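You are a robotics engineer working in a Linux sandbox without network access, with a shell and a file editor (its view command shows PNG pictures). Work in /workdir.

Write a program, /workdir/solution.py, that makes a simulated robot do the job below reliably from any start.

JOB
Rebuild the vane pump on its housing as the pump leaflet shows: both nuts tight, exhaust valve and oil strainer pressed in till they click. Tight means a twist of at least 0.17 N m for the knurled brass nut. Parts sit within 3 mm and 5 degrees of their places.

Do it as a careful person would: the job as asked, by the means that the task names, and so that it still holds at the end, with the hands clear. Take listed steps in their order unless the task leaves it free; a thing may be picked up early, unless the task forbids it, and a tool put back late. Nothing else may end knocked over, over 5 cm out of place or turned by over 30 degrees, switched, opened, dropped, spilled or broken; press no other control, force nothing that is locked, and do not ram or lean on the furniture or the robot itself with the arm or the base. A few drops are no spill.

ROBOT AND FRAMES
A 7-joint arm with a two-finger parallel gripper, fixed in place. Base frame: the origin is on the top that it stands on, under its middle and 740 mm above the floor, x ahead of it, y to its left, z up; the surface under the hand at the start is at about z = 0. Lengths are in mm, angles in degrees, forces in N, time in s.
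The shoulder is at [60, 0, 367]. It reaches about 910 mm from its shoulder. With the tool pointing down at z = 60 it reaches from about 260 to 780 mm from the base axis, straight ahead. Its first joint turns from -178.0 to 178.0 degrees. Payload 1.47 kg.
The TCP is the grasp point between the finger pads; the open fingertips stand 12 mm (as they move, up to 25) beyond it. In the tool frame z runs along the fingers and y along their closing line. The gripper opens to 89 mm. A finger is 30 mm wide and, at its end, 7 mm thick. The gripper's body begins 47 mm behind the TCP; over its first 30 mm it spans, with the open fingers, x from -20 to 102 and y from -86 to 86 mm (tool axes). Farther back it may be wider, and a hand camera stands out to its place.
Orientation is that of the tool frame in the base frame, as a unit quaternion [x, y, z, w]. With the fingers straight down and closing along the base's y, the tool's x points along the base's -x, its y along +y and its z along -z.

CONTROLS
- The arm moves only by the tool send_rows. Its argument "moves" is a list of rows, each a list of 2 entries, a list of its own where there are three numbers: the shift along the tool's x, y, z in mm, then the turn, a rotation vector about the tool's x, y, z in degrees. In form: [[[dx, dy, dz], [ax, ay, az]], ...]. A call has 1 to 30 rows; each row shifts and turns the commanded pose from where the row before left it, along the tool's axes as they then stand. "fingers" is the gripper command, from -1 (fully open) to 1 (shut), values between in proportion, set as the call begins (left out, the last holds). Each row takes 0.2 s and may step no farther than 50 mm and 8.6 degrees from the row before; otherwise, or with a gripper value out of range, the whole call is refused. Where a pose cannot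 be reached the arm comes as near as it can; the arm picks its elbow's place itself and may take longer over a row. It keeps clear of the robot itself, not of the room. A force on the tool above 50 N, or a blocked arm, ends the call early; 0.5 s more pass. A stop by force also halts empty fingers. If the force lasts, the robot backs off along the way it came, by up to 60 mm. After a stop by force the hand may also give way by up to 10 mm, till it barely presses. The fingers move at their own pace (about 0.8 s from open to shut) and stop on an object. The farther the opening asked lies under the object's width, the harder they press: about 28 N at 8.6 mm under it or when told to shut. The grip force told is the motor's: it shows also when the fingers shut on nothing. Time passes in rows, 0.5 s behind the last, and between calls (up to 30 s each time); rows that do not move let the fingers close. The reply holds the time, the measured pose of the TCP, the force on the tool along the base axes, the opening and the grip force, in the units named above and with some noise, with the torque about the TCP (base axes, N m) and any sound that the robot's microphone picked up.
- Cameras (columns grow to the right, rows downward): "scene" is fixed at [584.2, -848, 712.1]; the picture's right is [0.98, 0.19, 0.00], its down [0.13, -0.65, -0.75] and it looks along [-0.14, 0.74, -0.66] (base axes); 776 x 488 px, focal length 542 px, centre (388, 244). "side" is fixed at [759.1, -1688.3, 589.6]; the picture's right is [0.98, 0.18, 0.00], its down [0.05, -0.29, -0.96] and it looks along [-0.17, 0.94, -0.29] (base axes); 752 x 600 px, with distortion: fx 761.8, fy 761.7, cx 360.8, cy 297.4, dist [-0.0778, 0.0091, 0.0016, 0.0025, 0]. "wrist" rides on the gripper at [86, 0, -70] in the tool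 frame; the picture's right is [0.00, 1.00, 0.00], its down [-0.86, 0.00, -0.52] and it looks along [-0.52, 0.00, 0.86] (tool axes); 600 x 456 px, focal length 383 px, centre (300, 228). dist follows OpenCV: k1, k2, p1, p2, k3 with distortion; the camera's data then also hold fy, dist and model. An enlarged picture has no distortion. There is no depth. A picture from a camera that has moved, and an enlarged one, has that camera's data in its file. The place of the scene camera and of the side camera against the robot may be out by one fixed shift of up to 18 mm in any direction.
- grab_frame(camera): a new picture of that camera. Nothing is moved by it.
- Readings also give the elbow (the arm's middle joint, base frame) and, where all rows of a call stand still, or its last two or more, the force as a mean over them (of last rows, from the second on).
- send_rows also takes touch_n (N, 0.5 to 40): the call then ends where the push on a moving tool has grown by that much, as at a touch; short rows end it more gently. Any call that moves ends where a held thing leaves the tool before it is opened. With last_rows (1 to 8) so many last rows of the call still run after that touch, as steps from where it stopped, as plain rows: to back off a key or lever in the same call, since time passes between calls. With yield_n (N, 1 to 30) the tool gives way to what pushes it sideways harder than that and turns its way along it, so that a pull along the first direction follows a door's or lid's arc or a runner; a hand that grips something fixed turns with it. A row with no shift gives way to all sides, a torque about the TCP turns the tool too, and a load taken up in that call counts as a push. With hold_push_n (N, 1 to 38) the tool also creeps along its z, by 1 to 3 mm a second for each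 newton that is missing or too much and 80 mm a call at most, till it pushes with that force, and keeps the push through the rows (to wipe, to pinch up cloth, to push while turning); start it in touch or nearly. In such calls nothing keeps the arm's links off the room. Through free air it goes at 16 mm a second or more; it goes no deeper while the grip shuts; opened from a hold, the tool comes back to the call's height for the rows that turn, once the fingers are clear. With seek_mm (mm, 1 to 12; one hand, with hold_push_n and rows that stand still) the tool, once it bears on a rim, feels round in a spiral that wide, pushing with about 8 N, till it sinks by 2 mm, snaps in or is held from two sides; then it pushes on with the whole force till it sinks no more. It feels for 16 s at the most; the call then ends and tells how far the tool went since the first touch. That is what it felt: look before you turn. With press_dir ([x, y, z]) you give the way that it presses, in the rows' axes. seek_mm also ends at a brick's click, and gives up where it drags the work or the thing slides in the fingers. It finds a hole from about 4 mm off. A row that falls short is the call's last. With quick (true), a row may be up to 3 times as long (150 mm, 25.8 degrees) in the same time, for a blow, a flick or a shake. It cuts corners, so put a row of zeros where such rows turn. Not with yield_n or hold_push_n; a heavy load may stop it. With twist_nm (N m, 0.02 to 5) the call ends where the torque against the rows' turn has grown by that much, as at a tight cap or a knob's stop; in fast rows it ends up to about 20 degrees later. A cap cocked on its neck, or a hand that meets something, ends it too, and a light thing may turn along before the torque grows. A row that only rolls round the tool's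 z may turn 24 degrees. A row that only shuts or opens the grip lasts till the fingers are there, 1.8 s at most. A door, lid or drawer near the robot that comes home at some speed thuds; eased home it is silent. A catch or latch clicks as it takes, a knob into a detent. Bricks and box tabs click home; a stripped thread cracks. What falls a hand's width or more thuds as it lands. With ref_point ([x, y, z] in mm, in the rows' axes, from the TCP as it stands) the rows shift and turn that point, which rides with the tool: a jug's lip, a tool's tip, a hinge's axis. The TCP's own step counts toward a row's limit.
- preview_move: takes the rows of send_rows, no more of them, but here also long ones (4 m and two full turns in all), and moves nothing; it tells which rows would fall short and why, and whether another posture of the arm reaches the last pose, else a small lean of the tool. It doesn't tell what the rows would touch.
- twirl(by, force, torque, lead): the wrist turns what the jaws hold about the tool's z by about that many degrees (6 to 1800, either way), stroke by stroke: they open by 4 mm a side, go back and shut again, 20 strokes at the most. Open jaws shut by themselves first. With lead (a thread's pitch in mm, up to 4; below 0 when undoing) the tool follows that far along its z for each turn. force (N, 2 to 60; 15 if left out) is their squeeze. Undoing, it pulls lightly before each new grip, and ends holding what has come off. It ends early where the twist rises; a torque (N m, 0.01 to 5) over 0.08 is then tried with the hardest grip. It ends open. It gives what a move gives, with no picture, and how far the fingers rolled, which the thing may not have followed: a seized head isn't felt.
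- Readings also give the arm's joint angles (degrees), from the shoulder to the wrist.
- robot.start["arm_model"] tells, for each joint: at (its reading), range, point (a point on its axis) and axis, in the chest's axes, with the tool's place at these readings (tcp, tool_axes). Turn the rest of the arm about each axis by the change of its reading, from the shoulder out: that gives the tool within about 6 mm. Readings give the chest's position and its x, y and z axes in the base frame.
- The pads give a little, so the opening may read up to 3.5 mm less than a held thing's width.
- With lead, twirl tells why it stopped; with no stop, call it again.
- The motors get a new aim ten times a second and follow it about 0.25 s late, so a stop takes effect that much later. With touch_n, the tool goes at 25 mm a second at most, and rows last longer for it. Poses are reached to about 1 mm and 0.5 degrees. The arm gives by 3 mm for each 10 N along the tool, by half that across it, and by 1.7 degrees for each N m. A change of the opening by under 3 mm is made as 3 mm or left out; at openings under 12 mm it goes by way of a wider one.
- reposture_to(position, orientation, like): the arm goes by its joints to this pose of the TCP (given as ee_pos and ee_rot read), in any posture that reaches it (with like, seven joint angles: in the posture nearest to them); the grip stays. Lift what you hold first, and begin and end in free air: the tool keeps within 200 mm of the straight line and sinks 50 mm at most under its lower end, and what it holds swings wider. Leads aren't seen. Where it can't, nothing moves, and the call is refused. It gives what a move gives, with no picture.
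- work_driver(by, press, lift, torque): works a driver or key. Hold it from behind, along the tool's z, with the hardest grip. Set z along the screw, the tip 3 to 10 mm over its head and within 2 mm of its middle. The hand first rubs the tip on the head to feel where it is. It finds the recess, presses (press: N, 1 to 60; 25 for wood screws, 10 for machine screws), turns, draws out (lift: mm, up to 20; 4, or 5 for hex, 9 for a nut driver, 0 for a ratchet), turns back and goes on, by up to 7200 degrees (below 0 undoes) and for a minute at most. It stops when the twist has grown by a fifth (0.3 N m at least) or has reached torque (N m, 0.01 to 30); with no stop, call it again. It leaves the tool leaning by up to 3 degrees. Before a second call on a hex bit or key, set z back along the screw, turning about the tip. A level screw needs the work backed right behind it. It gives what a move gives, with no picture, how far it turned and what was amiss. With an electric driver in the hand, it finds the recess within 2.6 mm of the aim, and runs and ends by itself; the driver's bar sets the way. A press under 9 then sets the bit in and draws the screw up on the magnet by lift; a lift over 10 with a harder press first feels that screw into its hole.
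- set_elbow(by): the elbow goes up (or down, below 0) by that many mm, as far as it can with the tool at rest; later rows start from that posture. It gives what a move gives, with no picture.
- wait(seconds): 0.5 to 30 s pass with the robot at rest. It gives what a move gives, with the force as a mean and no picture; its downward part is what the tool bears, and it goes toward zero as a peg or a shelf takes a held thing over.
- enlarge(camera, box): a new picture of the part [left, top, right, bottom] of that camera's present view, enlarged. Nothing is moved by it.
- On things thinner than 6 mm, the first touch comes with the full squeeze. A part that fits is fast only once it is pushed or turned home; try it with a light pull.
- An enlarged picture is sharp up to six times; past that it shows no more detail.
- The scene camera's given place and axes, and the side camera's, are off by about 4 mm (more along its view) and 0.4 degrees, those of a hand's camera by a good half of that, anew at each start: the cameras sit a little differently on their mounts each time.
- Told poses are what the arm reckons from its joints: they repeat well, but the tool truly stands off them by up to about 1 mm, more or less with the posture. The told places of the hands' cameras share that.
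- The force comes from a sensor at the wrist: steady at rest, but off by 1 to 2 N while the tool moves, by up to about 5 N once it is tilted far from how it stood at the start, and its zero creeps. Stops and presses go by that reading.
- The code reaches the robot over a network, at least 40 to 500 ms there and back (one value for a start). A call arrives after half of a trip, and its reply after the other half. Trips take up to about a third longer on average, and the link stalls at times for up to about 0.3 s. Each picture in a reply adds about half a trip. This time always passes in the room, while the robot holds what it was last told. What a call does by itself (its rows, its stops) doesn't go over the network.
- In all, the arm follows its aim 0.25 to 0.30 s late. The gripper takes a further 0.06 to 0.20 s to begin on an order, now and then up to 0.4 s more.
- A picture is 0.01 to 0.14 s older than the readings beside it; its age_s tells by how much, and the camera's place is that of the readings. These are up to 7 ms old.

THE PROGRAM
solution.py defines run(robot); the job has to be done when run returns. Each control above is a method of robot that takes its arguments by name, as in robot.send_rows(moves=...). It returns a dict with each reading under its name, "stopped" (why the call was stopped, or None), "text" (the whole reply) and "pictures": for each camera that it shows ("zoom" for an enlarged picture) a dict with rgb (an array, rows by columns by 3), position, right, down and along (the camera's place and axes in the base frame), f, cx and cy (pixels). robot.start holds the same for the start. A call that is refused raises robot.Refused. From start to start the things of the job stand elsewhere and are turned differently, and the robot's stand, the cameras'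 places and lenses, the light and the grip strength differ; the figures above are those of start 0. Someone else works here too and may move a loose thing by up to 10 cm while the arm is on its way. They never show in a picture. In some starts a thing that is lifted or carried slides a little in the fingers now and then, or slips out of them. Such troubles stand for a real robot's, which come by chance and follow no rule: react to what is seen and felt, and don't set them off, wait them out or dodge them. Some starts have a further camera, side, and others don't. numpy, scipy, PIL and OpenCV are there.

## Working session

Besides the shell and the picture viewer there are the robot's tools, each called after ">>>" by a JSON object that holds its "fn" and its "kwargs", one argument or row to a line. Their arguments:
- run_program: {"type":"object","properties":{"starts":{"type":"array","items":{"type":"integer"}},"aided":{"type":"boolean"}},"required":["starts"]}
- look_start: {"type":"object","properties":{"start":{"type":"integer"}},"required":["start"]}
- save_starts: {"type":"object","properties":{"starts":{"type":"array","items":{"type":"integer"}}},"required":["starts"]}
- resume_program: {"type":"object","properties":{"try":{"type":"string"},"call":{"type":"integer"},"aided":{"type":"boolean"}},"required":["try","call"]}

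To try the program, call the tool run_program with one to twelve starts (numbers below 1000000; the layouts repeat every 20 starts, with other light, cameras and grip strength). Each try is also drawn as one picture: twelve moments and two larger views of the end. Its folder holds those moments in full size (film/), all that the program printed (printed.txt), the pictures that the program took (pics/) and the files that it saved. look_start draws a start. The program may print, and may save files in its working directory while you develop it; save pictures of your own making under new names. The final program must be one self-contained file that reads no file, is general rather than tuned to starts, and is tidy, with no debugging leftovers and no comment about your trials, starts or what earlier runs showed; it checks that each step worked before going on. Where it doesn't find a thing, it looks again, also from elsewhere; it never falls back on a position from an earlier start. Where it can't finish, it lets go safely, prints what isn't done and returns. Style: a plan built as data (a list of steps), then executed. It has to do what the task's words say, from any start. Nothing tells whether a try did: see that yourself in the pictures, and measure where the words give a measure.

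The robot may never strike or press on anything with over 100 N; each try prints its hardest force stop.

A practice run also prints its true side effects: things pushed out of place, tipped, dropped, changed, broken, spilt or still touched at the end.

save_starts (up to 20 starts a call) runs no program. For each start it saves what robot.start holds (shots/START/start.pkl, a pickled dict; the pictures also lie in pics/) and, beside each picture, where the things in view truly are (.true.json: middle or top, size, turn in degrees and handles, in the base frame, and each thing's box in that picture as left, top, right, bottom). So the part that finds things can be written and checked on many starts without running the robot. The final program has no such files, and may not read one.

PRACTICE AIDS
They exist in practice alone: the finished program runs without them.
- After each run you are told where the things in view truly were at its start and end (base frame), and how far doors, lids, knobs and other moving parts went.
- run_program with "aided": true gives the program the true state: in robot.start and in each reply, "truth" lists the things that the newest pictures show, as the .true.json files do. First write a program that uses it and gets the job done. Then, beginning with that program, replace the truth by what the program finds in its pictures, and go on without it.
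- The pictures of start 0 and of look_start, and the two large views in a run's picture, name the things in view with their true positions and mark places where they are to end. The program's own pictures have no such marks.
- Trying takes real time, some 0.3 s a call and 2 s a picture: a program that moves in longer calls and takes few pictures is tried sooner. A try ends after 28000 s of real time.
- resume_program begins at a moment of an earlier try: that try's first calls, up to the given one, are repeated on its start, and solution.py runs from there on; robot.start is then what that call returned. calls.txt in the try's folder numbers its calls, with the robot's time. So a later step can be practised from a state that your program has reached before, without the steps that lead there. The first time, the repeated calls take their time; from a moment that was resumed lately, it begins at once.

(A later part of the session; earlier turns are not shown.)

```bash
cd /workdir && cat src/a_*.py src/c_*.py
```

```text
"""Rebuilds the vane pump on its housing.

Lengths are in mm, angles in degrees, forces in N. A pose is a 4 x 4 matrix.
"""
from collections import Counter
from contextlib import suppress
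from copy import copy
from dataclasses import dataclass
from functools import lru_cache
from itertools import chain, islice, product
from typing import Callable

import cv2
import numpy as np
from scipy import ndimage
from scipy.spatial import ConvexHull
from scipy.spatial.distance import cdist
from scipy.spatial.transform import Rotation

# ---------------------------------------------------------------- geometry

EX, EY, EZ = np.eye(3)


def unit(v):
    return v / (np.linalg.norm(v, axis=-1, keepdims=True) + 1e-12)


def wrap(angle, period=360.0):
    return (angle + period / 2) % period - period / 2


def turn(vector):
    """Rotation matrix of a rotation vector."""
    return cv2.Rodrigues(np.radians(np.asarray(vector, float)))[0]


def turn_vector(matrix):
    return Rotation.from_matrix(matrix[:3, :3]).as_rotvec(degrees=True)


def swing(a, b):
    """Rotation vector of the shortest turn from direction a to direction b."""
    axis = np.cross(a, b)
    if np.linalg.norm(axis) < 1e-9 and a @ b < 0:
        return 180 * unit(np.cross(a, EX if abs(a[0]) < 0.7 else EY))
    return unit(axis) * np.degrees(np.arctan2(np.linalg.norm(axis), a @ b))


def angle_between(a, b):
    return float(np.linalg.norm(swing(a, b)))


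def bearing(v):
    return float(np.degrees(np.arctan2(v[1], v[0])))


def pose(position=(0, 0, 0), rotation=None, yaw=0.0):
    out = np.eye(4)
    out[:3, :3] = turn(EZ * yaw) if rotation is None else rotation
    out[:3, 3] = position
    return out


def inverse(frame):
    return pose(-frame[:3, :3].T @ frame[:3, 3], frame[:3, :3].T)


def carry(frame, points):
    return np.asarray(points, float) @ frame[:3, :3].T + frame[:3, 3]


def shifted(frame, offset):
    return pose(frame[:3, 3] + offset, frame[:3, :3])


def nudged(frame, change):
    """The frame shifted by change[:3] and turned about its origin by change[3:]."""
    return pose(frame[:3, 3] + change[:3], turn(change[3:]) @ frame[:3, :3])


def change_between(a, b):
    """The change that nudges frame a to frame b."""
    return np.concatenate([b[:3, 3] - a[:3, 3], turn_vector(b[:3, :3] @ a[:3, :3].T)])


# ---------------------------------------------------------------- the pump and its parts
# The pump's frame stands on the bench under the shaft, with the studs on its -y side.
# A part's frame is upright when the part is assembled.

BODY_CENTRE = np.array([0.0, 3.75])
BODY_RADIUS = 40.8
STUDS = [(-50.05, -14.0), (50.05, -14.0)]
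VALVE_PORT, STRAINER_PORT = (-21.0, 24.0), (21.0, 24.0)
STUD_TOP, SHAFT_TOP, TRAY_TOP = 111.0, 89.0, 12.0
NUT_LEAD, NUT_TWIST = 1.0, 0.25


def eared_outline():
    ear, radius = np.array(STUDS[1]), 8.85
    low, high = (BODY_CENTRE + polar(BODY_RADIUS, a) for a in (-34.3, -5.2))
    first, last = (wrap(bearing(p - ear) + side * np.degrees(np.arccos(radius / np.linalg.norm(p - ear))))
                   for p, side in ((low, 1), (high, -1)))
    half = np.vstack([arc(BODY_CENTRE, BODY_RADIUS, -90, -34.3), line(low, ear + polar(radius, first)),
                      arc(ear, radius, first, last), line(ear + polar(radius, last), high),
                      arc(BODY_CENTRE, BODY_RADIUS, -5.2, 90)])
    return np.vstack([half, [BODY_CENTRE + (0, BODY_RADIUS)], half[:0:-1] * (-1, 1)])


def eared(height, *holes):
    return Prism([eared_outline(), *holes, *(arc(stud, 3.6) for stud in STUDS)], 0, height)


def two_flats(radius, flat):
    angle = np.degrees(np.arccos(flat / radius))
    half = np.vstack([line(polar(radius, -angle), polar(radius, angle), 0.9), arc((0, 0), radius, angle, 180 - angle)])
    return np.vstack([half, -half])


def rotor_shape(height):
    angle = np.degrees(np.arcsin(2.88 / 27))
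    half = np.vstack([line(polar(27, -angle), (8.55, -2.88)), line((8.55, -2.88), (8.55, 2.88)),
                      line((8.55, 2.88), polar(27, angle)), arc((0, 0), 27, angle, 180 - angle)])
    return Shape(Prism([np.vstack([half, -half]), two_flats(7.5, 5.45)], 0, height))


def stud_solid(centre):
    return Lathe([(2.92, 34), (2.92, 92), (2.92, STUD_TOP - 2), (2, STUD_TOP)], [(2, STUD_TOP)], centre)


BASE = Prism([rectangle(75, 57.5, (0, 2.3), 5.0)], 0, 8)
HOUSING = Shape(Prism([eared_outline(), arc((0, 0), 13.15)], 8, 34), BASE, *map(stud_solid, STUDS),
                Lathe([(5, 34), (5, 85), (3, SHAFT_TOP)], [(3, SHAFT_TOP)], flanks=False))
SHAFT = Shape(Prism([two_flats(7.05, 5.05)], 34, 85, CORNERS[::2, :2] * (5.05, 4.92)),
              Lathe([(5, 85), (3, SHAFT_TOP)], flanks=False))
CASTING = Shape(Prism([grown(eared_outline(), 3.2)], 8, 30))
TRAY = Shape(Prism([rectangle(130, 55, step=4.0)], 0, TRAY_TOP))
LEAFLET_HALF, LEAFLET_FOOT, LEAFLET_SLOPE = np.array([210.0, 148.5]), 194.0, pose((0, 77, 134), turn(60 * EX))
LEAFLET = Shape(Placed(Prism([rectangle(*LEAFLET_HALF, step=6.0)], -3, 0), LEAFLET_SLOPE))


class Grip:
    """A way to hold a part.

    point has to lie between the pads, from least to depth behind the fingertips. ways are the
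    closing directions, or None for any across the part's axis. gap is the room left at each
    side on the way in. Grips that are not for fitting serve only to bring a part into reach.
    """

    def __init__(self, point, width, least, depth, ways=None, gap=5.0, offsets=(0,), fitting=True):
        self.point, self.width, self.least, self.depth = np.array(point, float), width, least, depth
        self.ways, self.gap, self.offsets, self.fitting = ways, gap, offsets, fitting


class Kind:
    """A sort of part.

    rests are the directions of its frame that can point up when it lies still: first the
    assembled one; from each other one it is turned over to the one before. twins are the turns
    about its middle that leave it the same. tint bounds its colour against the bench, as
    log ratios of red and of blue to green. circles are the radii by which it is spotted.
    crown is what shows of it once it is fitted, where that is not its shape.
    """

    def __init__(self, name, shape, grips, tint, rests=(EZ,), twins=(), circles=(), centre=(0, 0), perch=0.0,
                 crown=None):
        self.name, self.shape, self.grips, self.tint = name, shape, grips, np.array(tint)
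        self.rests, self.circles, self.perch = [unit(np.array(r, float)) for r in rests], circles, perch
        self.round, self.flat = isinstance(shape.solids[0], Lathe), isinstance(shape.solids[0], Prism)
        self.crown, self.stemmed = crown or shape, bool(shape.skin[:, 2].min() < 0)
        self.face = np.array([*centre, shape.solids[0].skin()[:, 2].max()])
        about = pose((0, 0, shape.middle[2]))
        self.twins = [np.eye(4)] + [about @ pose(rotation=turn(180 * axis)) @ inverse(about) for axis in twins]

    def yaws(self, rest):
        """Turns about the vertical that cover all the ways it can look in a rest."""
        if self.round and abs(self.rests[rest][2]) > 0.99:
            return [0]
        return range(0, 180 if len(self.twins) == 4 else 360, 4 if self.flat else 12)

    def resting(self, rest, middle, floor, yaw=0.0):
        """The pose in which the part lies on a floor of that height."""
        return self.grounded(turn(EZ * yaw) @ turn(swing(self.rests[rest], EZ)), middle, floor)

    def grounded(self, rotation, middle, floor):
        position = np.array([*middle[:2], 0.0]) - rotation @ self.shape.middle
        position[2] = floor - (self.shape.skin @ rotation[2]).min()
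        return pose(position, rotation)

    def rest_of(self, frame):
        """The rest nearest to this pose, and the angle by which the pose is off it."""
        ups = [(frame @ twin)[2, :3] for twin in self.twins]
        if self.round:
            ups = [np.array([np.hypot(*up[:2]), 0, up[2]]) for up in ups]
        errors = [min(angle_between(rest, up) for up in ups) for rest in self.rests]
        return int(np.argmin(errors)), min(errors)


def leaning(angle):
    return turn(EY * angle) @ EZ


def level_ways(angles):
    return [np.array([*polar(1, a), 0.0]) for a in angles]


STEEL = [(-0.03, 0.42), (-0.1, 0.45)]
ANYWHERE = (0, 4, -4, 8, -8, 11, -11)
BETWEEN_EARS = level_ways([90, 80, 100, 70, 110, 60, 120, 52, 128])


def rotor_kind(name, height):
    grip = Grip((0, 0, height - 4), 54, 3, 8, level_ways(range(90, 270, 10)))
    return Kind(name, rotor_shape(height), [grip], STEEL, (EZ, EY), (EX, EY, EZ), circles=[27])


def ring_kind(name, height):
    grips = [Grip((*BODY_CENTRE, height - 4), 2 * BODY_RADIUS, 3, 9, BETWEEN_EARS)]
    grips += [Grip((*(BODY_CENTRE + polar(34.4, a)), height - 4), 13, 3, 14, level_ways([a]), fitting=False)
              for a in (20, 40, 60, 90, 120, 140, 160, 240, 270, 300)]
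    return Kind(name, Shape(eared(height, arc(BODY_CENTRE, 31.7))), grips, STEEL, twins=[EY],
                circles=[BODY_RADIUS], centre=BODY_CENTRE)


def vane_kind(name, height, tint):
    grips = [Grip((0, 0, height - 3.5), 5, 2, 3.5, [EY], 4, ANYWHERE),
             Grip((0, 0, height / 2), 5, 1, 4, [EY], 4, ANYWHERE, fitting=False),
             Grip((0, 0, height / 2), height, 1, 4, [EZ], 3, ANYWHERE, fitting=False)]
    grips += [Grip((0, y, z), 20, 1.5, 4, [EX], 3, ANYWHERE + (12.5, -12.5), fitting=False)
              for y in (-2, 2) for z in (4, height / 2, height - 4)]
    return Kind(name, Shape(Block(10, 2.5, height, 0.6)), grips, tint, (EZ, EY, EX), (EX, EY, EZ),
                crown=Shape(Prism([rectangle(9.7, 2.2, step=0.9)], height - 0.2, height)))


SEAL = Kind("shaft seal", Shape(Lathe([(12.45, 0), (12.45, 5.7)], [(12.45, 0), (12.45, 5.7), (7.55, 5.7)])),
            [Grip((0, 0, 4.5), 24.9, 1.5, 2.6)], [(0.42, 1.6), (-1.4, -0.08)], twins=[EX],
            circles=[12.45, 7.55], perch=20)
TALL_ROTOR, SHORT_ROTOR = rotor_kind("tall rotor", 25.8), rotor_kind("short rotor", 15.8)
TALL_RING, SHORT_RING = ring_kind("tall ring", 26), ring_kind("short ring", 16)
BROWN_VANE = vane_kind("brown vane", 25.3, [(0.45, 1.3), (-1.2, -0.05)])
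GREEN_VANE = vane_kind("green vane", 15.3, [(-1.2, -0.1), (-0.9, 0.03)])
PLATE = Kind("middle plate", Shape(eared(6, arc((0, 0), 7.9), arc((0, 31), 3.5))),
             [Grip((*BODY_CENTRE, 4), 2 * BODY_RADIUS, 1.8, 4.5, BETWEEN_EARS, offsets=ANYWHERE + (12.5, -12.5))],
             STEEL, twins=[EY], circles=[BODY_RADIUS], centre=BODY_CENTRE, perch=12)
COVER = Kind("end cover", Shape(eared(8, arc(VALVE_PORT, 3.55), arc(STRAINER_PORT, 4.55)),
                                Lathe([(12.5, 8), (12.5, 20), (10.5, 22)], flanks=False)),
             [Grip((0, 0, 17), 25, 3, 7.5, level_ways(range(90, 270, 15)), offsets=(0, 6, -6))],
             STEEL, circles=[BODY_RADIUS], centre=BODY_CENTRE)
WASHER = Kind("washer", Shape(Lathe([(9.03, 0), (9.03, 1.6)], [(9.03, 1.6), (3.32, 1.6)], flanks=False)),
              [Grip((0, 0, 1.2), 18, 0.7, 2.6)], STEEL, twins=[EX], circles=[9.03, 3.32], perch=20)
NUT = Kind("knurled nut", Shape(Lathe([(7, 0), (7, 4.99), (12.5, 5), (12.5, 15)], [(12.5, 15), (3.32, 15)])),
           [Grip((0, 0, 11), 25, 2.5, 5, offsets=ANYWHERE)], [(0.15, 0.75), (-2.5, -0.15)], (EZ, EX, -EZ),
           circles=[12.5, 3.32])
VALVE = Kind("exhaust valve",
             Shape(Lathe([(2.1, -7), (3.12, -5.8), (3.12, -0.01), (9.8, 0), (9.8, 2), (6, 5), (6, 15.4),
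                          (5.55, 16.45), (4.5, 16.9)], [(2.1, -7), (9.8, 0), (9.8, 2), (6, 5), (5.55, 16.45)])),
             [Grip((0, 0, 12), 12, 2.5, 6, gap=6, offsets=(0, 4, -4, 7, -7, 10.5, -10.5)),
              Grip((0, 0, 1), 19.6, 2, 6, None, 4, ANYWHERE, fitting=False)],
             [(0.8, 3.0), (-0.4, 0.5)], (EZ, leaning(42.3), leaning(106), -EZ))
STRAINER = Kind("oil strainer",
                Shape(Lathe([(3.12, -7), (4.1, -5.8), (4.1, -0.01), (9, 0), (9, 3), (8.5, 3.01), (8.5, 23),
                             (9, 23.01), (9, 24.3), (8.3, 25)], [(3.12, -7), (9, 0), (9, 3), (9, 23), (8.5, 24.9)])),
                [Grip((0, 0, 18), 18, 3, 9, offsets=ANYWHERE), Grip((0, 0, 20.5), 18, 3, 9, offsets=ANYWHERE),
                 Grip((0, 0, 12), 18, 3, 9, offsets=ANYWHERE, fitting=False)],
                [(0.1, 0.5), (-0.5, 0.35)], (EZ, EX, -EZ))


def lookalikes(kind):
    groups = (TALL_ROTOR, SHORT_ROTOR), (TALL_RING, SHORT_RING, PLATE, COVER), (BROWN_VANE, SEAL)
    return next((group for group in groups if kind in group), (kind,))
```

```bash
cd /workdir && cat src/f_*.py src/h_*.py src/z_*.py
```

```text
# ---------------------------------------------------------------- moving the arm

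class Trouble(Exception):
    """Something did not go as meant; the step may be tried again."""


class NoWay(Trouble):
    """There is no clear way to a pose; nothing has moved."""


COMPLIANCE = np.array([0.15, 0.15, 0.3])


class Arm:
    """Sends the arm to poses.

    aim is the commanded pose, from which each row counts. bias is what has to be added to the
    tool's readings for them to agree with the told places of the hand's camera.
    """

    def __init__(self, robot):
        self.robot, self.reading = robot, robot.start
        self.kinematics = Kinematics(robot.start)
        self.bias, self.pictures = np.zeros(6), 0
        self.aim, self.doubt = self.tool, 1.0
        self.heard = ""

    @property
    def tool(self):
        return nudged(pose(self.reading["ee_pos"], Rotation.from_quat(self.reading["ee_rot"]).as_matrix()), self.bias)

    @property
    def joints(self):
        return np.array(self.reading["joint angles"], float)

    @property
    def opening(self):
        return float(self.reading["opening"])

    @property
    def force(self):
        return np.array(self.reading.get("mean force", self.reading["wrist_force"]), float)

    def agree_with(self, tool):
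        """Learns the bias from the tool's pose as a picture tells it."""
        self.pictures += 1
        change = change_between(self.tool, tool) / min(self.pictures, 4)
        self.bias, self.aim = self.bias + change, nudged(self.aim, change)

    def take_in(self, reply, aim=None):
        """Notes a reply. Without a known aim, the measured pose has to stand for it."""
        self.reading = reply
        self.heard += reply["text"]
        if aim is None:
            self.aim, self.doubt = self.tool, 1 + self.force @ self.force / 4
        else:
            self.aim = aim
        return reply

    def rows(self, frames):
        steps = [inverse(a) @ b for a, b in zip([self.aim, *frames], frames)]
        return [[step[:3, 3].round(4).tolist(), turn_vector(step).round(4).tolist()] for step in steps]

    def follow(self, frames, **options):
        """Goes through these poses, one row each; tells whether it got to the end."""
        for first in range(0, len(frames), 30):
            batch = frames[first:first + 30]
            reply = self.robot.send_rows(moves=self.rows(batch), **options)
            arrived = not reply["stopped"] and "out of reach" not in reply["text"]
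            self.take_in(reply, batch[-1] if arrived and "hold_push_n" not in options else None)
            if not arrived:
                return False
        return True

    def straight(self, goal, speed, start=None):
        """Poses on the straight way to a goal, for a speed in mm/s."""
        start = self.aim if start is None else start
        change = change_between(start, goal)
        count = int(max(np.linalg.norm(change[:3]) / (0.2 * speed), np.linalg.norm(change[3:]) / 8)) + 1
        return [nudged(start, change * (i + 1) / count) for i in range(count)]

    def glide(self, frames):
        """A move through free air, ending at rest."""
        if not self.follow(frames + [frames[-1]] * 2):
            raise Trouble(f"the arm stopped short ({self.reading['stopped'] or 'out of reach'})")
        trust = self.doubt / (1 + self.doubt)
        self.aim, self.doubt = nudged(self.aim, trust * change_between(self.aim, self.tool)), trust + 0.02

    def move(self, goal, speed=80.0):
        self.glide(self.straight(goal, speed))

    def corrected(self, goal):
        """What to aim at for a goal straight below, given how the tool now stands off its aim."""
        return shifted(goal, 0.7 * (self.aim - self.tool)[:3, 3])

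    def feel(self, goal, speed, touch):
        """Moves toward a goal till the push grows by touch; tells whether it met something."""
        return not self.follow(self.straight(goal, speed), touch_n=touch)

    def bear(self, force, till=lambda: False):
        """Pushes straight down in small steps up to a force, easing any pull to the side."""
        start = self.tool
        for _ in range(14):
            if self.force[2] > force - 2.5 or till():
                return
            aside = (0.5 * (start - self.tool)[:3, 3] + 0.12 * self.force) * (1, 1, 0)
            arrived = self.follow([shifted(self.aim, aside - EZ * min(2.5, 0.22 * (force - self.force[2])))] * 4)
            note('    bear', (self.tool - start)[:3, 3], (self.aim - start)[:3, 3], self.force, self.opening)
            if not arrived:
                return

    def seek(self, width, force):
        """Feels round in a spiral, pushing down, and follows the held part as far as it sinks."""
        self.follow([self.aim] * 3, hold_push_n=force, press_dir=(-self.aim[2, :3]).tolist(), seek_mm=width)

    def ease(self):
        """Takes the strain out of the arm where it still bears on something."""
        if np.linalg.norm(self.force) > 6:
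            give = self.aim[:3, :3] @ (self.force @ self.aim[:3, :3] * COMPLIANCE)
            self.follow([shifted(self.aim, give)] * 3)
            self.take_in(self.reading)

    def rest(self, rows=3):
        self.follow([self.aim] * rows)

    def open_to(self, width):
        rows = 3 + int(abs(width - self.opening) / 18) + 3 * (min(width, self.opening) < 12)
        self.follow([self.aim] * rows, fingers=float(np.clip(1 - 2 * width / FULL_OPENING, -1, 1)))

    def coordinates(self, frame, roll):
        """Azimuth, distance and height round the shoulder, lean, and the heading that suits this wrist roll."""
        lean, heading = split(frame)
        azimuth = self.kinematics.azimuth(frame)
        distance = np.linalg.norm((frame[:3, 3] - self.kinematics.shoulder)[:2])
        return np.array([azimuth, distance, frame[2, 3], *(turn(-EZ * azimuth) @ lean),
                         azimuth - roll + wrap(heading - azimuth + roll)])

    def frame_at(self, coordinates):
        azimuth, distance, height, *lean, heading = coordinates
        position = (*(self.kinematics.shoulder[:2] + polar(distance, azimuth)), height)
        return tool_pose(position, heading, turn(EZ * azimuth) @ lean)

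    def routes(self, goal, roll):
        """Ways to a goal that swing round the shoulder, from the lowest to the highest."""
        ends = self.coordinates(self.aim, self.joints[6]), self.coordinates(goal, roll)
        lowest = max(ends[0][2], ends[1][2])
        for height in [None, lowest] + [z for z in (130, 190, 260, 340, 420) if z > lowest + 20]:
            for drawn_in in (False, True) if height else (False,):
                vias = [end.copy() for end in ends] if height else []
                for via in vias:
                    via[2] = height
                    if drawn_in:
                        via[1], via[3:6] = np.clip(via[1], 300, 520), via[3:6] / 3
                stops, frames = [ends[0], *vias, ends[1]], []
                for a, b in zip(stops, stops[1:]):
                    change = abs(b - a)
                    length = np.linalg.norm([np.radians(change[0]) * max(a[1], b[1]), *change[1:3]])
                    lean = np.radians(max(np.linalg.norm(a[3:6]), np.linalg.norm(b[3:6])))
                    angle = change[6] + np.linalg.norm(change[3:6]) + lean * change[0]
                    count = int(np.ceil(max(length / 30, angle / 8.3) - 1e-6))
                    frames += [self.frame_at(a + (b - a) * (i + 1) / count) for i in range(count)]
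                yield frames or [goal]

    def room(self, frame, obstacles, load):
        """The least distance of the hand and its load from the bench and all on it."""
        hand = hand_at(self.opening)
        gaps = [obstacles.hand_room(hand, frame), carry(frame, hand.corners)[:, 2].min()]
        if load:
            shape, hold = load
            gaps += [obstacles.part_room(shape, frame @ hold), carry(frame @ hold, shape.skin)[:, 2].min()]
        return min(gaps)

    def is_clear(self, frames, obstacles, load):
        """Whether hand, load and arm keep their distance; they may come closer where the way begins and ends."""
        ends = [(end[:3, 3], self.room(end, obstacles, load) - 1) for end in (self.aim, frames[-1])]
        for frame in frames:
            needed = min(16, *(gap + 0.15 * max(0, np.linalg.norm(frame[:3, 3] - end) - 50) for end, gap in ends))
            if self.room(frame, obstacles, load) < needed:
                return False
        joints = self.joints
        least = min(0.0, obstacles.link_room(self.kinematics.link_points(joints)) - 1)
        for frame in frames:
            joints = self.kinematics.solve(frame, joints)
            if not self.kinematics.allows(joints, -2) or obstacles.link_room(self.kinematics.link_points(joints)) < least:
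                return False
        return True

    def can_follow(self, frames):
        sparse = frames[::-1][::(len(frames) - 1) // 30 + 1][::-1]
        return "would fall short" not in self.robot.preview_move(moves=self.rows(sparse))["text"]

    def travel(self, goal, obstacles, load=None, onward=()):
        """Goes to a goal by a clear way, provided the poses onward can be reached from there.

        load is the (shape, pose in the tool frame) of a held part.
        """
        joints = self.kinematics.natural(goal)
        if joints is not None and obstacles.link_room(self.kinematics.link_points(joints)) > -5:
            obstacles = obstacles.admitting(self.kinematics.link_points(self.joints), carry(self.aim, hand_at(self.opening).corners))
            tail = [frame for a, b in zip([goal, *onward], onward) for frame in self.straight(b, 150, a)]
            clear = (frames for frames in self.routes(goal, joints[6]) if self.is_clear(frames, obstacles, load))
            for frames in islice(clear, 3):
                if self.can_follow(frames + tail):
                    self.glide(frames)
                    return self.straighten(joints, obstacles, load)
        note('noway', goal[:3, 3], split(goal), joints, self.joints)
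        raise NoWay("there is no clear way for the arm")

    def straighten(self, joints, obstacles, load):
        """Takes up these joint angles where the elbow has wandered far from them and there is room."""
        goal = self.aim
        frames = [self.kinematics.forward(between)[0] for between in np.linspace(self.joints, joints, 9)]
        needed = min(15, self.room(goal, obstacles, load) - 3)
        if abs(joints - self.joints).max() > 25 and all(self.room(frame, obstacles, load) > max(needed, 8) for frame in frames):
            note('straighten', self.joints, max(np.linalg.norm(f[:3, 3] - goal[:3, 3]) for f in frames))
            told = nudged(goal, -self.bias)
            try:
                self.take_in(self.robot.reposture_to(position=told[:3, 3].tolist(), like=joints.tolist(),
                                                     orientation=Rotation.from_matrix(told[:3, :3]).as_quat().tolist()))
            except self.robot.Refused:
                return
            note('   ->', self.joints, self.tool[:3, 3] - goal[:3, 3])


# ---------------------------------------------------------------- choosing a grasp

HOVER = 45.0
TIP_CLEARANCE = 1.0


@dataclass
class Grasp:
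    """hold is the part's pose in the tool frame; goal is its pose when it is let go."""
    grip: Grip
    hold: np.ndarray
    goal: np.ndarray

    @property
    def opening(self):
        return min(FULL_OPENING, max(12.5, self.grip.width + 2 * self.grip.gap))

    def tool_for(self, frame):
        return frame @ inverse(self.hold)


class Planner:
    """Finds the ways in which a part can be taken from where it lies.

    In the pump it is to be let go at seat, after a way down of length rise, with the fingertips above level.
    """
    TILTS = range(-64, 65, 8)

    def __init__(self, kinematics, bench, part, seat, level, rise):
        self.kinematics, self.part, self.seat, self.level, self.rise = kinematics, part, seat, level, rise
        self.obstacles, self.screen = bench.obstacles(but=part), bench.screen()
        self.floor = min(part.floor, bench.floor_at(part.middle))
        self.rooms = {}

    def strain(self, tool):
        """How awkward a tool pose is for the arm."""
        if tool[2, 2] > -0.39 or abs(tool[2, 1]) > 0.1 or not self.kinematics.within_reach(tool):
            return np.inf
        lean, heading = split(tool)
        roll = abs(wrap(self.kinematics.azimuth(tool) - heading))
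        return np.linalg.norm(lean) + 0.03 * roll + 0.5 * max(0.0, roll - 140)

    def directions(self, grip):
        """The turns of the tool, in the part's frame, that give a grip, with their strain at the pick."""
        frame = self.part.frame
        for (rank, way), sign in product(enumerate(grip.ways or level_ways(range(0, 180, 15))), (1, -1)):
            closing = frame[:3, :3] @ way * sign
            for tilt in self.TILTS if abs(closing[2]) < 0.1 else ():
                along = turn(closing * tilt) @ unit(closing * closing[2] - EZ)
                rotation = np.column_stack([np.cross(closing, along), closing, along])
                strain = self.strain(pose(carry(frame, grip.point) - along * (tip_length(grip.width) - grip.least), rotation))
                if np.isfinite(strain):
                    yield frame[:3, :3].T @ rotation, strain + 0.3 * rank * bool(grip.ways)

    def options(self, grips, goals, floor):
        """All grasps in which the fingertips stay above the floors at both ends, with their costs."""
        for grip in grips:
            offsets = np.array(grip.offsets, float)
            for rotation, strain in self.directions(grip):
                fingers = pose(grip.point, rotation)
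                hold = pose(EZ * tip_length(grip.width)) @ inverse(fingers)
                for goal in goals:
                    cost, depths = strain + 1.5 * self.strain(goal @ fingers), grip.depth
                    if not np.isfinite(cost):
                        continue
                    for frame, level in ((self.part.frame, self.floor), (goal, floor)):
                        across, _, along, height = frame[2] @ fingers
                        corners = height - offsets * across - FINGER_HALF_WIDTH * abs(across)
                        depths = np.minimum(depths, (corners - level - TIP_CLEARANCE) / -along)
                    for offset, depth in zip(offsets, depths):
                        if depth >= grip.least:
                            yield (cost + max(offset / 2, -2 * offset) + 25 * (1 - depth / grip.depth),
                                   Grasp(grip, shifted(hold, (offset, 0, -depth)), goal))

    def room(self, grasp, frame, rise):
        """The room that the hand has at a pose of the part and on the way up from it; below 0 if the arm can't."""
        tool = grasp.tool_for(frame)
        key = (*tool[:3, 3].round(), *tool[:3, :2].round(2).flat, grasp.opening)
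        if key not in self.rooms:
            room = carry(tool, hand_at(grasp.opening).body)[:, 2].min() - 3
            for height, width in product((0, 12, 30), (grasp.opening, grasp.grip.width)):
                if room > 0:
                    room = min(room, self.obstacles.hand_room(hand_at(width), shifted(tool, EZ * height)))
            for end in (tool, shifted(tool, EZ * rise)):
                if room > 0:
                    joints = self.kinematics.natural(end)
                    if not self.kinematics.allows(joints, 5) or self.obstacles.link_room(self.kinematics.link_points(joints)) < 0:
                        room = -1.0
            self.rooms[key] = room
        return self.rooms[key]

    def grasps(self, grips, goals, floor=0.0, rise=HOVER):
        """Workable grasps, best first. rise is the length of the way down to the goals."""
        found, skin = [], self.part.kind.shape.skin[::3]
        for cost, grasp in sorted(self.options(grips, goals, floor), key=lambda option: option[0]):
            if len(found) >= 12 and (cost > min(total for total, _ in found) or len(found) >= 60):
                break
            pick = self.room(grasp, self.part.frame, HOVER)
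            place = self.room(grasp, grasp.goal, rise) if pick > 0.7 else -1.0
            if place > 0.7 and hand_at(grasp.grip.width).distance(carry(grasp.hold, skin)).min() > -0.3:
                eye = (grasp.tool_for(self.part.frame) @ CAMERA)[:3, 3] + EZ * HOVER
                hidden = self.screen.hides(carry(self.part.frame, skin), eye).mean()
                found.append((cost + 60 / pick + 20 / place + 40 * hidden, grasp))
        return [grasp for _, grasp in sorted(found, key=lambda option: option[0])]

    def fitting_grasps(self):
        kind = self.part.kind
        twins = [pose(yaw=yaw) for yaw in range(0, 360, 15)] if kind.round else kind.twins
        return self.grasps([grip for grip in kind.grips if grip.fitting], [self.seat @ twin for twin in twins], self.level, self.rise)

    def rough_grips(self):
        """Grips of a lying round part by its two outermost points in any level direction."""
        frame, skin = self.part.frame, self.part.kind.shape.skin
        for way in level_ways(range(0, 180, 6)) @ frame[:3, :3]:
            extent = skin @ way
            ends = [skin[abs(extent - end) < 0.3].mean(0) for end in (extent.min(), extent.max())]
            if angle_between(way, ends[1] - ends[0]) < 25:
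                yield Grip(np.mean(ends, 0), np.ptp(extent), 3, 7, [way], 3.5, (0, 4, -4, 7, -7, 9, -9))

    def turnings(self, places):
        """Grips and goals that set the part down turned further upright."""
        kind = self.part.kind
        for rest, drop, place in product(range(kind.stemmed, kind.rest_of(self.part.frame)[0]), (0.0, 4.5), places):
            yield kind.grips, [kind.resting(rest, place, drop, yaw) @ twin for yaw in range(0, 360, 20) for twin in kind.twins]

    def shiftings(self, places):
        """Grips and goals that set the part down as it lies."""
        kind, rotation = self.part.kind, self.part.frame[:3, :3]
        for grips, place in product((kind.grips, list(self.rough_grips()) if kind.round else []), places):
            yield grips, [kind.grounded(turn(EZ * yaw) @ rotation, place, 0.0) for yaw in range(0, 360, 20)]

    def leads_on(self, frame, places):
        """Whether the part, lying about so on the bench, could be fitted or turned further upright."""
        later, kind = copy(self), self.part.kind
        for yaw in (-12, 12):
            later.part, later.floor = Part(kind, nudged(frame, (0, 0, 0, 0, 0, yaw))), 0.0
            if not (later.fitting_grasps() or any(later.grasps(*choice) for choice in later.turnings(places))):
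                return False
        return True

    def staging_grasps(self, places):
        """Grasps that bring the part to one of these places on the bench, from where it is easier to take."""
        makeshift = []
        for grips, goals in chain(self.turnings(places), self.shiftings(places)):
            while grasps := self.grasps(grips, goals):
                makeshift, best = makeshift or grasps, grasps[0].goal
                if self.leads_on(best, places):
                    return grasps
                goals = [goal for goal in goals if np.linalg.norm(change_between(best, goal)[3:]) > 50]
        return makeshift


# ---------------------------------------------------------------- the plan

def stage(rotor, ring, vane, level, height):
    return [Step(rotor, (0, 0, level), mouth=SHAFT_TOP - level),
            Step(ring, (0, 0, level), mouth=STUD_TOP - level),
            *(Step(vane, (x, 0, level), mouth=height, proud=8.5, host=rotor) for x in (-19.9, 19.9))]


def make_plan():
    """The leaflet's steps, in its order."""
    return [Step(SEAL, (0, 0, 28), mouth=SHAFT_TOP - 28, proud=5.2, finish=Fitter.press_flush),
            *stage(TALL_ROTOR, TALL_RING, BROWN_VANE, 34, 26),
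            Step(PLATE, (0, 0, 60), mouth=STUD_TOP - 60, proud=2),
            *stage(SHORT_ROTOR, SHORT_RING, GREEN_VANE, 66, 16),
            Step(COVER, (0, 0, 82), mouth=STUD_TOP - 82),
            *(Step(WASHER, (*stud, 90), mouth=STUD_TOP - 90, proud=3.5) for stud in STUDS),
            *(Step(NUT, (*stud, 91.6), mouth=STUD_TOP - 91.6, proud=5.5, finish=Fitter.tighten) for stud in STUDS),
            Step(STRAINER, (*STRAINER_PORT, 90), mouth=7, proud=4.6, finish=Fitter.press_in, host=COVER),
            Step(VALVE, (*VALVE_PORT, 90), mouth=7, proud=4.6, finish=Fitter.press_in, host=COVER)]


def execute(fitter, plan):
    for step in plan:
        note('=====', step.kind.name, fitter)
        fitter.carry_out(step)


def run(robot):
    plan = make_plan()
    fitter = Fitter(robot, [step.kind for step in plan])
    fitter.finder.find_fixtures()
    fitter.finder.survey()
    execute(fitter, plan)
```

```bash
cd /workdir && cat src/i_*.py
```

```text
# ---------------------------------------------------------------- handling the parts

class Handler:
    """Picks parts up, carries them and sets them down. spot is where the part in work was last known to be."""

    def __init__(self, finder):
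        self.finder, self.eyes, self.arm, self.bench = finder, finder.eyes, finder.arm, finder.bench
        self.kind = self.grasp = self.spot = None

    @property
    def frame(self):
        """The pose of the held part."""
        return self.arm.tool @ self.grasp.hold

    def rise(self, height, speed=80.0):
        self.arm.move(shifted(self.arm.aim, EZ * height), speed)

    def approach(self, part, grasps):
        """Brings the open hand over a part for the first of these grasps that the arm can get to."""
        obstacles = self.bench.obstacles()
        for grasp in grasps[:10]:
            tool = grasp.tool_for(part.frame)
            if abs(self.arm.opening - grasp.opening) > 3:
                self.arm.open_to(grasp.opening)
            try:
                self.arm.travel(shifted(tool, EZ * HOVER), obstacles, onward=[tool])
            except NoWay:
                continue
            note('grasp', part.kind.name, grasp.grip.width, carry(grasp.hold, grasp.grip.point), 'pick', np.linalg.norm(split(tool)[0]), split(tool)[1], 'place', np.linalg.norm(split(grasp.tool_for(grasp.goal))[0]), split(grasp.tool_for(grasp.goal))[1])
            return grasp
        raise NoWay(f"the hand cannot get at the {part.kind.name}")

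    def confirm(self, part):
        """Takes a last look at a part from just above it and gives it as it lies now."""
        kind = part.kind
        view = self.eyes.screened(self.eyes.snap(part.middle, kind.shape.radius + 15))
        self.bench.loose.remove(part)
        if part.sure and view.shows(part.skin).mean() < 0.6:
            return part
        seen = best_of(settle(view, kind, frame) for frame in [part.frame] + best_matches(view, kind.shape, [part.frame], 6))
        note('hover', seen.middle, seen.middle - part.middle, seen.quality)
        if seen.quality < 0.9:
            rivals = [other for other in self.finder.spot_all(view, lookalikes(kind))
                      if not part.sure or abs(other.middle[2] - part.middle[2]) < 1]
            rival = best_of([seen] + rivals)
            if rival.quality > max(BELIEVABLE, seen.quality + 0.05) and not seen.lies_like(rival):
                note('rival', rival.kind.name, rival.middle, rival.kind.rest_of(rival.frame), rival.quality)
                self.bench.add(rival)
                raise Trouble(f"the {kind.name} lies otherwise than it seemed")
        if seen.quality < BELIEVABLE - 0.1 * part.sure:
            raise Trouble(f"the {kind.name} is not where it was seen")
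        if not part.lies_like(seen, 7):
            self.bench.add(seen)
            raise Trouble(f"the {kind.name} has moved")
        return seen

    def pick(self, part, grasps):
        arm = self.arm
        self.spot = part.middle
        grasp = self.approach(part, grasps)
        part = self.confirm(part)
        tool = grasp.tool_for(part.frame)
        tips = carry(tool, hand_at(grasp.opening).corners)[:, 2].min()
        above = shifted(tool, EZ * (part.skin[:, 2].max() - tips + 5))
        arm.move(above, 60)
        if not arm.follow(arm.straight(arm.corrected(tool), 12) + [arm.corrected(tool)] * 2, touch_n=4):
            if arm.tool[2, 3] - tool[2, 3] > 1.2:
                raise Trouble(f"the fingers met something beside the {part.kind.name}")
        point = carry(inverse(arm.tool) @ part.frame, grasp.grip.point) * (1, 0, 1)
        hold = shifted(grasp.hold, point - carry(grasp.hold, grasp.grip.point))
        self.kind, self.grasp = part.kind, Grasp(grasp.grip, hold, grasp.goal)
        arm.open_to(grasp.grip.width - 10)
        note('gripped', arm.opening, arm.reading['grasp_force'], arm.force, 'err', (arm.tool - tool)[:3, 3])
        if not self.holding():
            arm.open_to(grasp.opening)
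            raise Trouble(f"the fingers did not close on the {part.kind.name} as they should")
        if part.floor > self.bench.floor_at(part.middle) + 4:
            self.bench.posts.append(part.skin)
        free = shifted(arm.aim, EZ * 12)
        arm.glide(arm.straight(free, 25) + arm.straight(shifted(arm.aim, EZ * HOVER), 80, free))
        self.check_grip()

    def holding(self):
        return self.grasp is not None and -3.6 < self.arm.opening - self.grasp.grip.width < 1.6

    def check_grip(self):
        self.spot = self.frame[:3, 3]
        if not self.holding():
            raise Trouble(f"the {self.kind.name} has left the fingers")

    def carry_over(self, rise):
        tool = self.grasp.tool_for(self.grasp.goal)
        try:
            self.arm.travel(shifted(tool, EZ * rise), self.bench.obstacles(), (self.kind.shape, self.grasp.hold), [tool])
        finally:
            self.check_grip()

    def measure_hold(self, view=None):
        """Fits the held part in a picture, allowing for its having slid up or down between the pads."""
        grasp, shape = self.grasp, self.kind.shape
        view = view or self.eyes.snap(carry(self.frame, shape.middle), shape.radius + 15)
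        axes = view.tool[:3, :3]

        def fitted(sink, ways, slack, reach):
            frame = shifted(view.tool @ grasp.hold, -EZ * sink)
            lever = frame[:3, :3] @ -grasp.grip.point
            basis = np.block([[ways, np.radians(np.cross(axes.T, lever)).T], [np.zeros((3, 3)), axes]])
            frame = fit([view], shape, frame, basis * slack, reach)
            return agreement(view, shape, frame), inverse(view.tool) @ frame

        quality, hold = fitted(0, axes, (0.5, 0.15, 0.3, 0.05, 0.1, 0.5), 1.0)
        note('held', carry(hold, grasp.grip.point) - carry(grasp.hold, grasp.grip.point), turn_vector(hold @ inverse(grasp.hold)), quality)
        if quality < 0.85:
            ways = np.column_stack([np.cross(axes[:, 1], EZ), axes[:, 1], EZ])
            slid = max((fitted(sink, ways, (0.5, 0.15, 2, 0.05, 5, 1), 2.0) for sink in (0, 3, 6, 9, -3)), key=lambda match: match[0])
            note('  slid?', carry(slid[1], grasp.grip.point) - carry(grasp.hold, grasp.grip.point), turn_vector(slid[1] @ inverse(grasp.hold)), slid[0])
            if slid[0] > max(quality + 0.12, 0.6):
                quality, hold = slid
        if quality > 0.45:
            grasp.hold = hold
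        view.screens.append((shape, view.tool @ grasp.hold))

    def descend(self, tool, height, touch):
        """Goes down to just past a tool pose, feeling its way from that height on; slow at first and at last."""
        arm = self.arm
        arm.move(shifted(tool, EZ * (height + 9)), 60)
        goal, frames, left = arm.corrected(tool), [], height + 9
        while left > -1.2:
            left -= 1.0 if min(height - left - 6, left - 4) < 0 else 3.0
            frames.append(shifted(goal, EZ * left))
        arm.follow(frames, touch_n=touch)
        note('  lower', (arm.tool - tool)[:3, 3], arm.force, bool(arm.reading['stopped']))

    def release(self):
        self.arm.ease()
        if self.grasp:
            self.spot = self.frame[:3, 3]
            self.arm.open_to(self.grasp.opening)
            self.grasp = None

    def free_spots(self, part):
        """Places on the bare bench, in easy reach and with room for the hand, nearest first."""
        bench = self.bench
        bare = ndimage.binary_closing(bench.bare_cells(self.eyes.overview()))
        cells = np.rint((bench.obstacles(but=part).points[:, :2] - bench.cells[0, 0, :2]) / bench.CELL).astype(int)
        bare[tuple(cells.clip(0, len(bare) - 1).T[::-1])] = False
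        room = ndimage.distance_transform_edt(bare) * bench.CELL - part.kind.shape.radius
        reach = bench.distances(self.arm.kinematics.shoulder)
        cost = bench.distances(part.middle) / 4 + abs(reach - 470).clip(60) - 4 * room.clip(0, 60)
        cost[room < 15] = np.inf
        while np.isfinite(cost.min()):
            place = bench.cells.reshape(-1, 3)[cost.argmin()]
            cost[bench.distances(place) < 110] = np.inf
            yield place

    def restage(self, planner):
        """Sets a part down where it is easier to take, turned further upright if that can be done."""
        part = planner.part
        grasps = planner.staging_grasps(list(islice(self.free_spots(part), 6)))
        note('restage', part.kind.rest_of(part.frame)[0], [part.kind.rest_of(g.goal)[0] for g in grasps[:1]])
        try:
            self.pick(part, grasps)
        except NoWay:
            self.bench.loose.remove(part)
            raise
        self.set_down()

    def set_down(self):
        kind = self.kind
        self.carry_over(HOVER)
        self.measure_hold()
        self.descend(shifted(self.grasp.tool_for(self.grasp.goal), -EZ), 4, 1.5)
        self.release()
        self.rise(HOVER)
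        self.finder.look_again(kind, self.spot)

    def put_away(self):
        """Sets the held part down on the bench, the way up that it was to be let go."""
        kind, goal = self.kind, self.grasp.goal
        for place, yaw in product(islice(self.free_spots(Part(kind, self.frame)), 3), (0, 60, -60, 120, -120)):
            self.grasp.goal = kind.grounded(turn(EZ * yaw) @ goal[:3, :3], place, 0.0)
            try:
                return self.set_down()
            except NoWay:
                if not self.grasp:
                    return None
        raise NoWay(f"there is no place to set the {kind.name} down")

    def get_clear(self):
        """After a mishap: draws the hand up out of the work and empties it."""
        arm = self.arm
        arm.ease()
        if not self.holding():
            self.release()
        lowest = carry(arm.tool, hand_at(arm.opening).corners)[:, 2].min()
        if self.grasp:
            lowest = min(lowest, carry(self.frame, self.kind.shape.skin)[:, 2].min())
        clear = STUD_TOP + 25 if np.linalg.norm((arm.tool - self.bench.pump)[:2, 3]) < 90 else HOVER + 10
        if lowest < clear - 3:
            self.rise(clear - lowest, 30 if self.grasp else 60)
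        if self.grasp:
            self.put_away()


# ---------------------------------------------------------------- fitting the parts

FIRMEST = 44.0


@dataclass
class Step:
    """A part and its seat in the pump's frame.

    mouth is how far above its seat the part first meets the pump; proud, how far above its
    seat it is carried. finish is what is done to it from there. host is the fitted part that
    takes it, where that is not the housing.
    """
    kind: Kind
    seat: tuple
    mouth: float
    proud: float = 0.0
    finish: Callable = None
    host: Kind = None


class Fitter:
    """Carries out the steps. pump is the pump's pose as last seen from close by."""
    TRIES = 8

    def __init__(self, robot, kinds):
        self.robot, self.arm = robot, Arm(robot)
        self.bench = Bench(self.arm.kinematics.shoulder)
        self.eyes = Eyes(robot, self.arm, self.bench)
        self.finder = Finder(self.eyes, kinds)
        self.hand = Handler(self.finder)
        self.pump = None

    def seat_of(self, step):
        """A step's seat in the pump's frame, following its host's play."""
        for part in self.bench.fitted:
            if part.kind is step.host:
                host = inverse(self.bench.pump) @ part.frame
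                return pose(host[:3, 3] * (1, 1, 0), yaw=wrap(bearing(host[:3, 0]), 180)) @ pose(step.seat)
        return pose(step.seat)

    def measure_pump(self, view):
        assembly = self.bench.assembly()
        frame = fit([view], assembly, self.bench.pump, (0.7, 0.7, 0.3, 0, 0, 0.2), 1.8)
        note('pump', (frame - self.bench.pump)[:3, 3], turn_vector(frame @ inverse(self.bench.pump))[2], agreement(view, assembly, frame))
        self.pump = frame if agreement(view, assembly, frame) > 0.45 else self.bench.pump

    def planner_for(self, part, step):
        seat = self.bench.pump @ self.seat_of(step)
        around = self.bench.floor_at(carry(self.bench.pump, at_height([(0, 20), (0, 40)], 0.0))).min()
        return Planner(self.arm.kinematics, self.bench, part, shifted(seat, EZ * step.proud), max(seat[2, 3], around), self.rise_for(step))

    @staticmethod
    def rise_for(step):
        """How far above its goal a part is clear of the studs."""
        return max(HOVER, STUD_TOP + 22 - step.seat[2] - step.proud - step.kind.shape.skin[:, 2].min())

    def fetch(self, step):
        """Takes the step's part in a grasp that can fit it, setting it down in between if need be."""
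        for _ in range(5):
            part = self.finder.find(step.kind, self.hand.spot)
            planner = self.planner_for(part, step)
            try:
                return self.hand.pick(part, planner.fitting_grasps())
            except NoWay:
                self.hand.restage(planner)
        raise Trouble(f"the {step.kind.name} cannot be taken the right way")

    def height(self, step):
        """How far the held part is above its seat."""
        middle = step.kind.shape.middle
        return carry(self.hand.frame, middle)[2] - carry(self.pump @ self.seat_of(step), middle)[2]

    def insert(self, step):
        """Brings the held part over the pump and lowers it; where it is stopped short, feels for the way in."""
        hand, grasp = self.hand, self.hand.grasp
        hand.carry_over(self.rise_for(step))
        view = self.eyes.snap(carry(hand.frame, step.kind.shape.middle) - EZ * 25, 62)
        hand.measure_hold(view)
        self.measure_pump(view)
        hand.descend(grasp.tool_for(self.pump @ inverse(self.bench.pump) @ grasp.goal), step.mouth - step.proud, 3.5)
        for remedy in (lambda: self.arm.seek(2.5, 6), hand.measure_hold, lambda: self.arm.seek(4, 6), hand.measure_hold):
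            if not self.is_down(step):
                remedy()
                note('  remedy', self.height(step), self.arm.force)
        if not self.is_down(step):
            raise Trouble(f"the {step.kind.name} does not go in")

    def is_down(self, step):
        self.hand.check_grip()
        return self.height(step) < step.proud + 1.3

    def fingertips_over(self, point, heading, opening):
        """The upright tool pose with the fingertips at a point of the pump's frame."""
        return tool_pose(carry(self.pump, point) + EZ * tip_length(opening), heading)

    def fingertip_height(self):
        return self.arm.tool[2, 3] - tip_length(self.arm.opening) - self.pump[2, 3]

    def reach_for(self, point, opening, headings):
        """Brings the empty hand, upright, with its fingertips to a point of the pump's frame."""
        arm, obstacles = self.arm, self.bench.obstacles()
        self.hand.release()
        self.hand.get_clear()
        arm.open_to(opening)
        for heading in headings:
            tool = self.fingertips_over(point, heading, opening)
            if obstacles.hand_room(hand_at(opening), tool) > 1:
                arm.travel(shifted(tool, EZ * (STUD_TOP + 25 - point[2])), obstacles, onward=[tool])
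                return arm.move(tool, 50)
        raise Trouble("there is no room for the hand at the pump")

    def press_flush(self, step):
        """Pushes the seal into its recess with a fingertip at each side of the shaft."""
        arm, level = self.arm, HOUSING.solids[0].high
        headings = bearing(self.pump[:3, 0]) + np.array([0, 180])
        self.reach_for(EZ * (level + 10), 17.5, sorted(headings, key=lambda h: abs(wrap(h - arm.kinematics.azimuth(self.pump)))))
        arm.feel(shifted(arm.aim, -EZ * 11), 8, 3)
        for force in (26, FIRMEST):
            arm.bear(force)
            note('press', force, self.fingertip_height(), arm.force)
            if self.fingertip_height() < level + 1.2:
                return
        raise Trouble("the seal does not go flush")

    def tighten(self, step):
        """Runs a nut down its thread till the twist is well over what counts as tight."""
        arm = self.arm
        self.reach_for(np.add(step.seat, EZ * (step.proud + 7)), 35, [arm.kinematics.azimuth(self.pump) + 40])
        for _ in range(4):
            reply = arm.take_in(self.robot.twirl(by=1800, force=15, torque=NUT_TWIST, lead=NUT_LEAD))
            note('twirl', self.fingertip_height(), arm.joints, arm.opening, arm.force, {k: v for k, v in reply.items() if k not in ('pictures', 'text', 'truth', 'ee_pos', 'ee_rot', 'joint angles', 'elbow', 'chest position', 'chest axes')})
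            if reply["stopped"]:
                break

    def press_in(self, step):
        """Pushes a plug home till it clicks: in the grip, and if that is not enough, with the shut fingers."""
        arm = self.arm
        if self.hand.holding():
            arm.bear(FIRMEST, lambda: "click" in arm.heard or self.height(step) < -2)
            note('push', self.height(step), arm.force, arm.opening)
        if "click" not in arm.heard:
            top = carry(self.seat_of(step), step.kind.face + EZ * (step.proud + 4))
            self.reach_for(top, 0, [arm.kinematics.azimuth(self.pump)])
            arm.feel(shifted(arm.aim, -EZ * 10), 6, 3)
            arm.bear(FIRMEST, lambda: "click" in arm.heard)
            note('press', self.fingertip_height(), arm.force)
        if "click" not in arm.heard:
            raise Trouble(f"the {step.kind.name} does not click")

    def sight(self, view, step, height):
        """The step's part, if the view shows it at that height over its seat."""
        kind, seat = step.kind, shifted(self.seat_of(step), EZ * height)
        view.screens[1:] = [(kind.shape, self.pump @ seat)]
        self.measure_pump(view)
        view.screens[1:] = [(self.bench.assembly(), self.pump), (SHAFT, self.pump)]
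        frame = fit([view], kind.crown, self.pump @ seat, (1, 1, 0.2, 0, 0, 2), 1.5)
        found = inverse(self.pump) @ frame
        error, quality = change_between(seat, found), agreement(view, kind.crown, frame)
        note('sight', height, error, quality, colour_share(view, kind.crown, kind.tint, frame))
        if quality > 0.5 and colour_share(view, kind.crown, kind.tint, frame) > 0.3 and np.linalg.norm(error[:3]) < 2.5:
            return Part(kind, self.bench.pump @ found)
        return None

    def inspect(self, step, heights):
        """Looks for the part at these heights over its seat: from where the hand is, then from two sides."""
        point, radius = carry(self.pump @ self.seat_of(step), step.kind.shape.middle), max(45, step.kind.shape.radius + 12)
        across = bearing(self.pump[:3, 1])
        for side in (None, across, across + 180):
            view = self.eyes.snap(point, radius) if side is None else self.eyes.look(point, radius, 220, [side])
            for height in heights:
                part = self.sight(view, step, height)
                if part:
                    return part
        return None

    def carry_out(self, step):
        """Does a step, trying again after a mishap."""
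        hand = self.hand
        hand.spot, self.pump, brought = self.bench.pump[:3, 3], self.bench.pump, False
        for left in reversed(range(self.TRIES)):
            try:
                hand.get_clear()
                if not (brought and self.inspect(step, (0, step.proud) if step.finish else (0,))):
                    brought = False
                    self.fetch(step)
                    brought, self.arm.heard = True, ""
                    self.insert(step)
                if step.finish:
                    step.finish(self, step)
                hand.release()
                hand.get_clear()
                part = self.inspect(step, (0,))
                if part:
                    return self.bench.fitted.append(part)
                raise Trouble(f"the {step.kind.name} is not seen at its seat")
            except Trouble as trouble:
                note('TROUBLE', trouble)
                if not left:
                    raise
```

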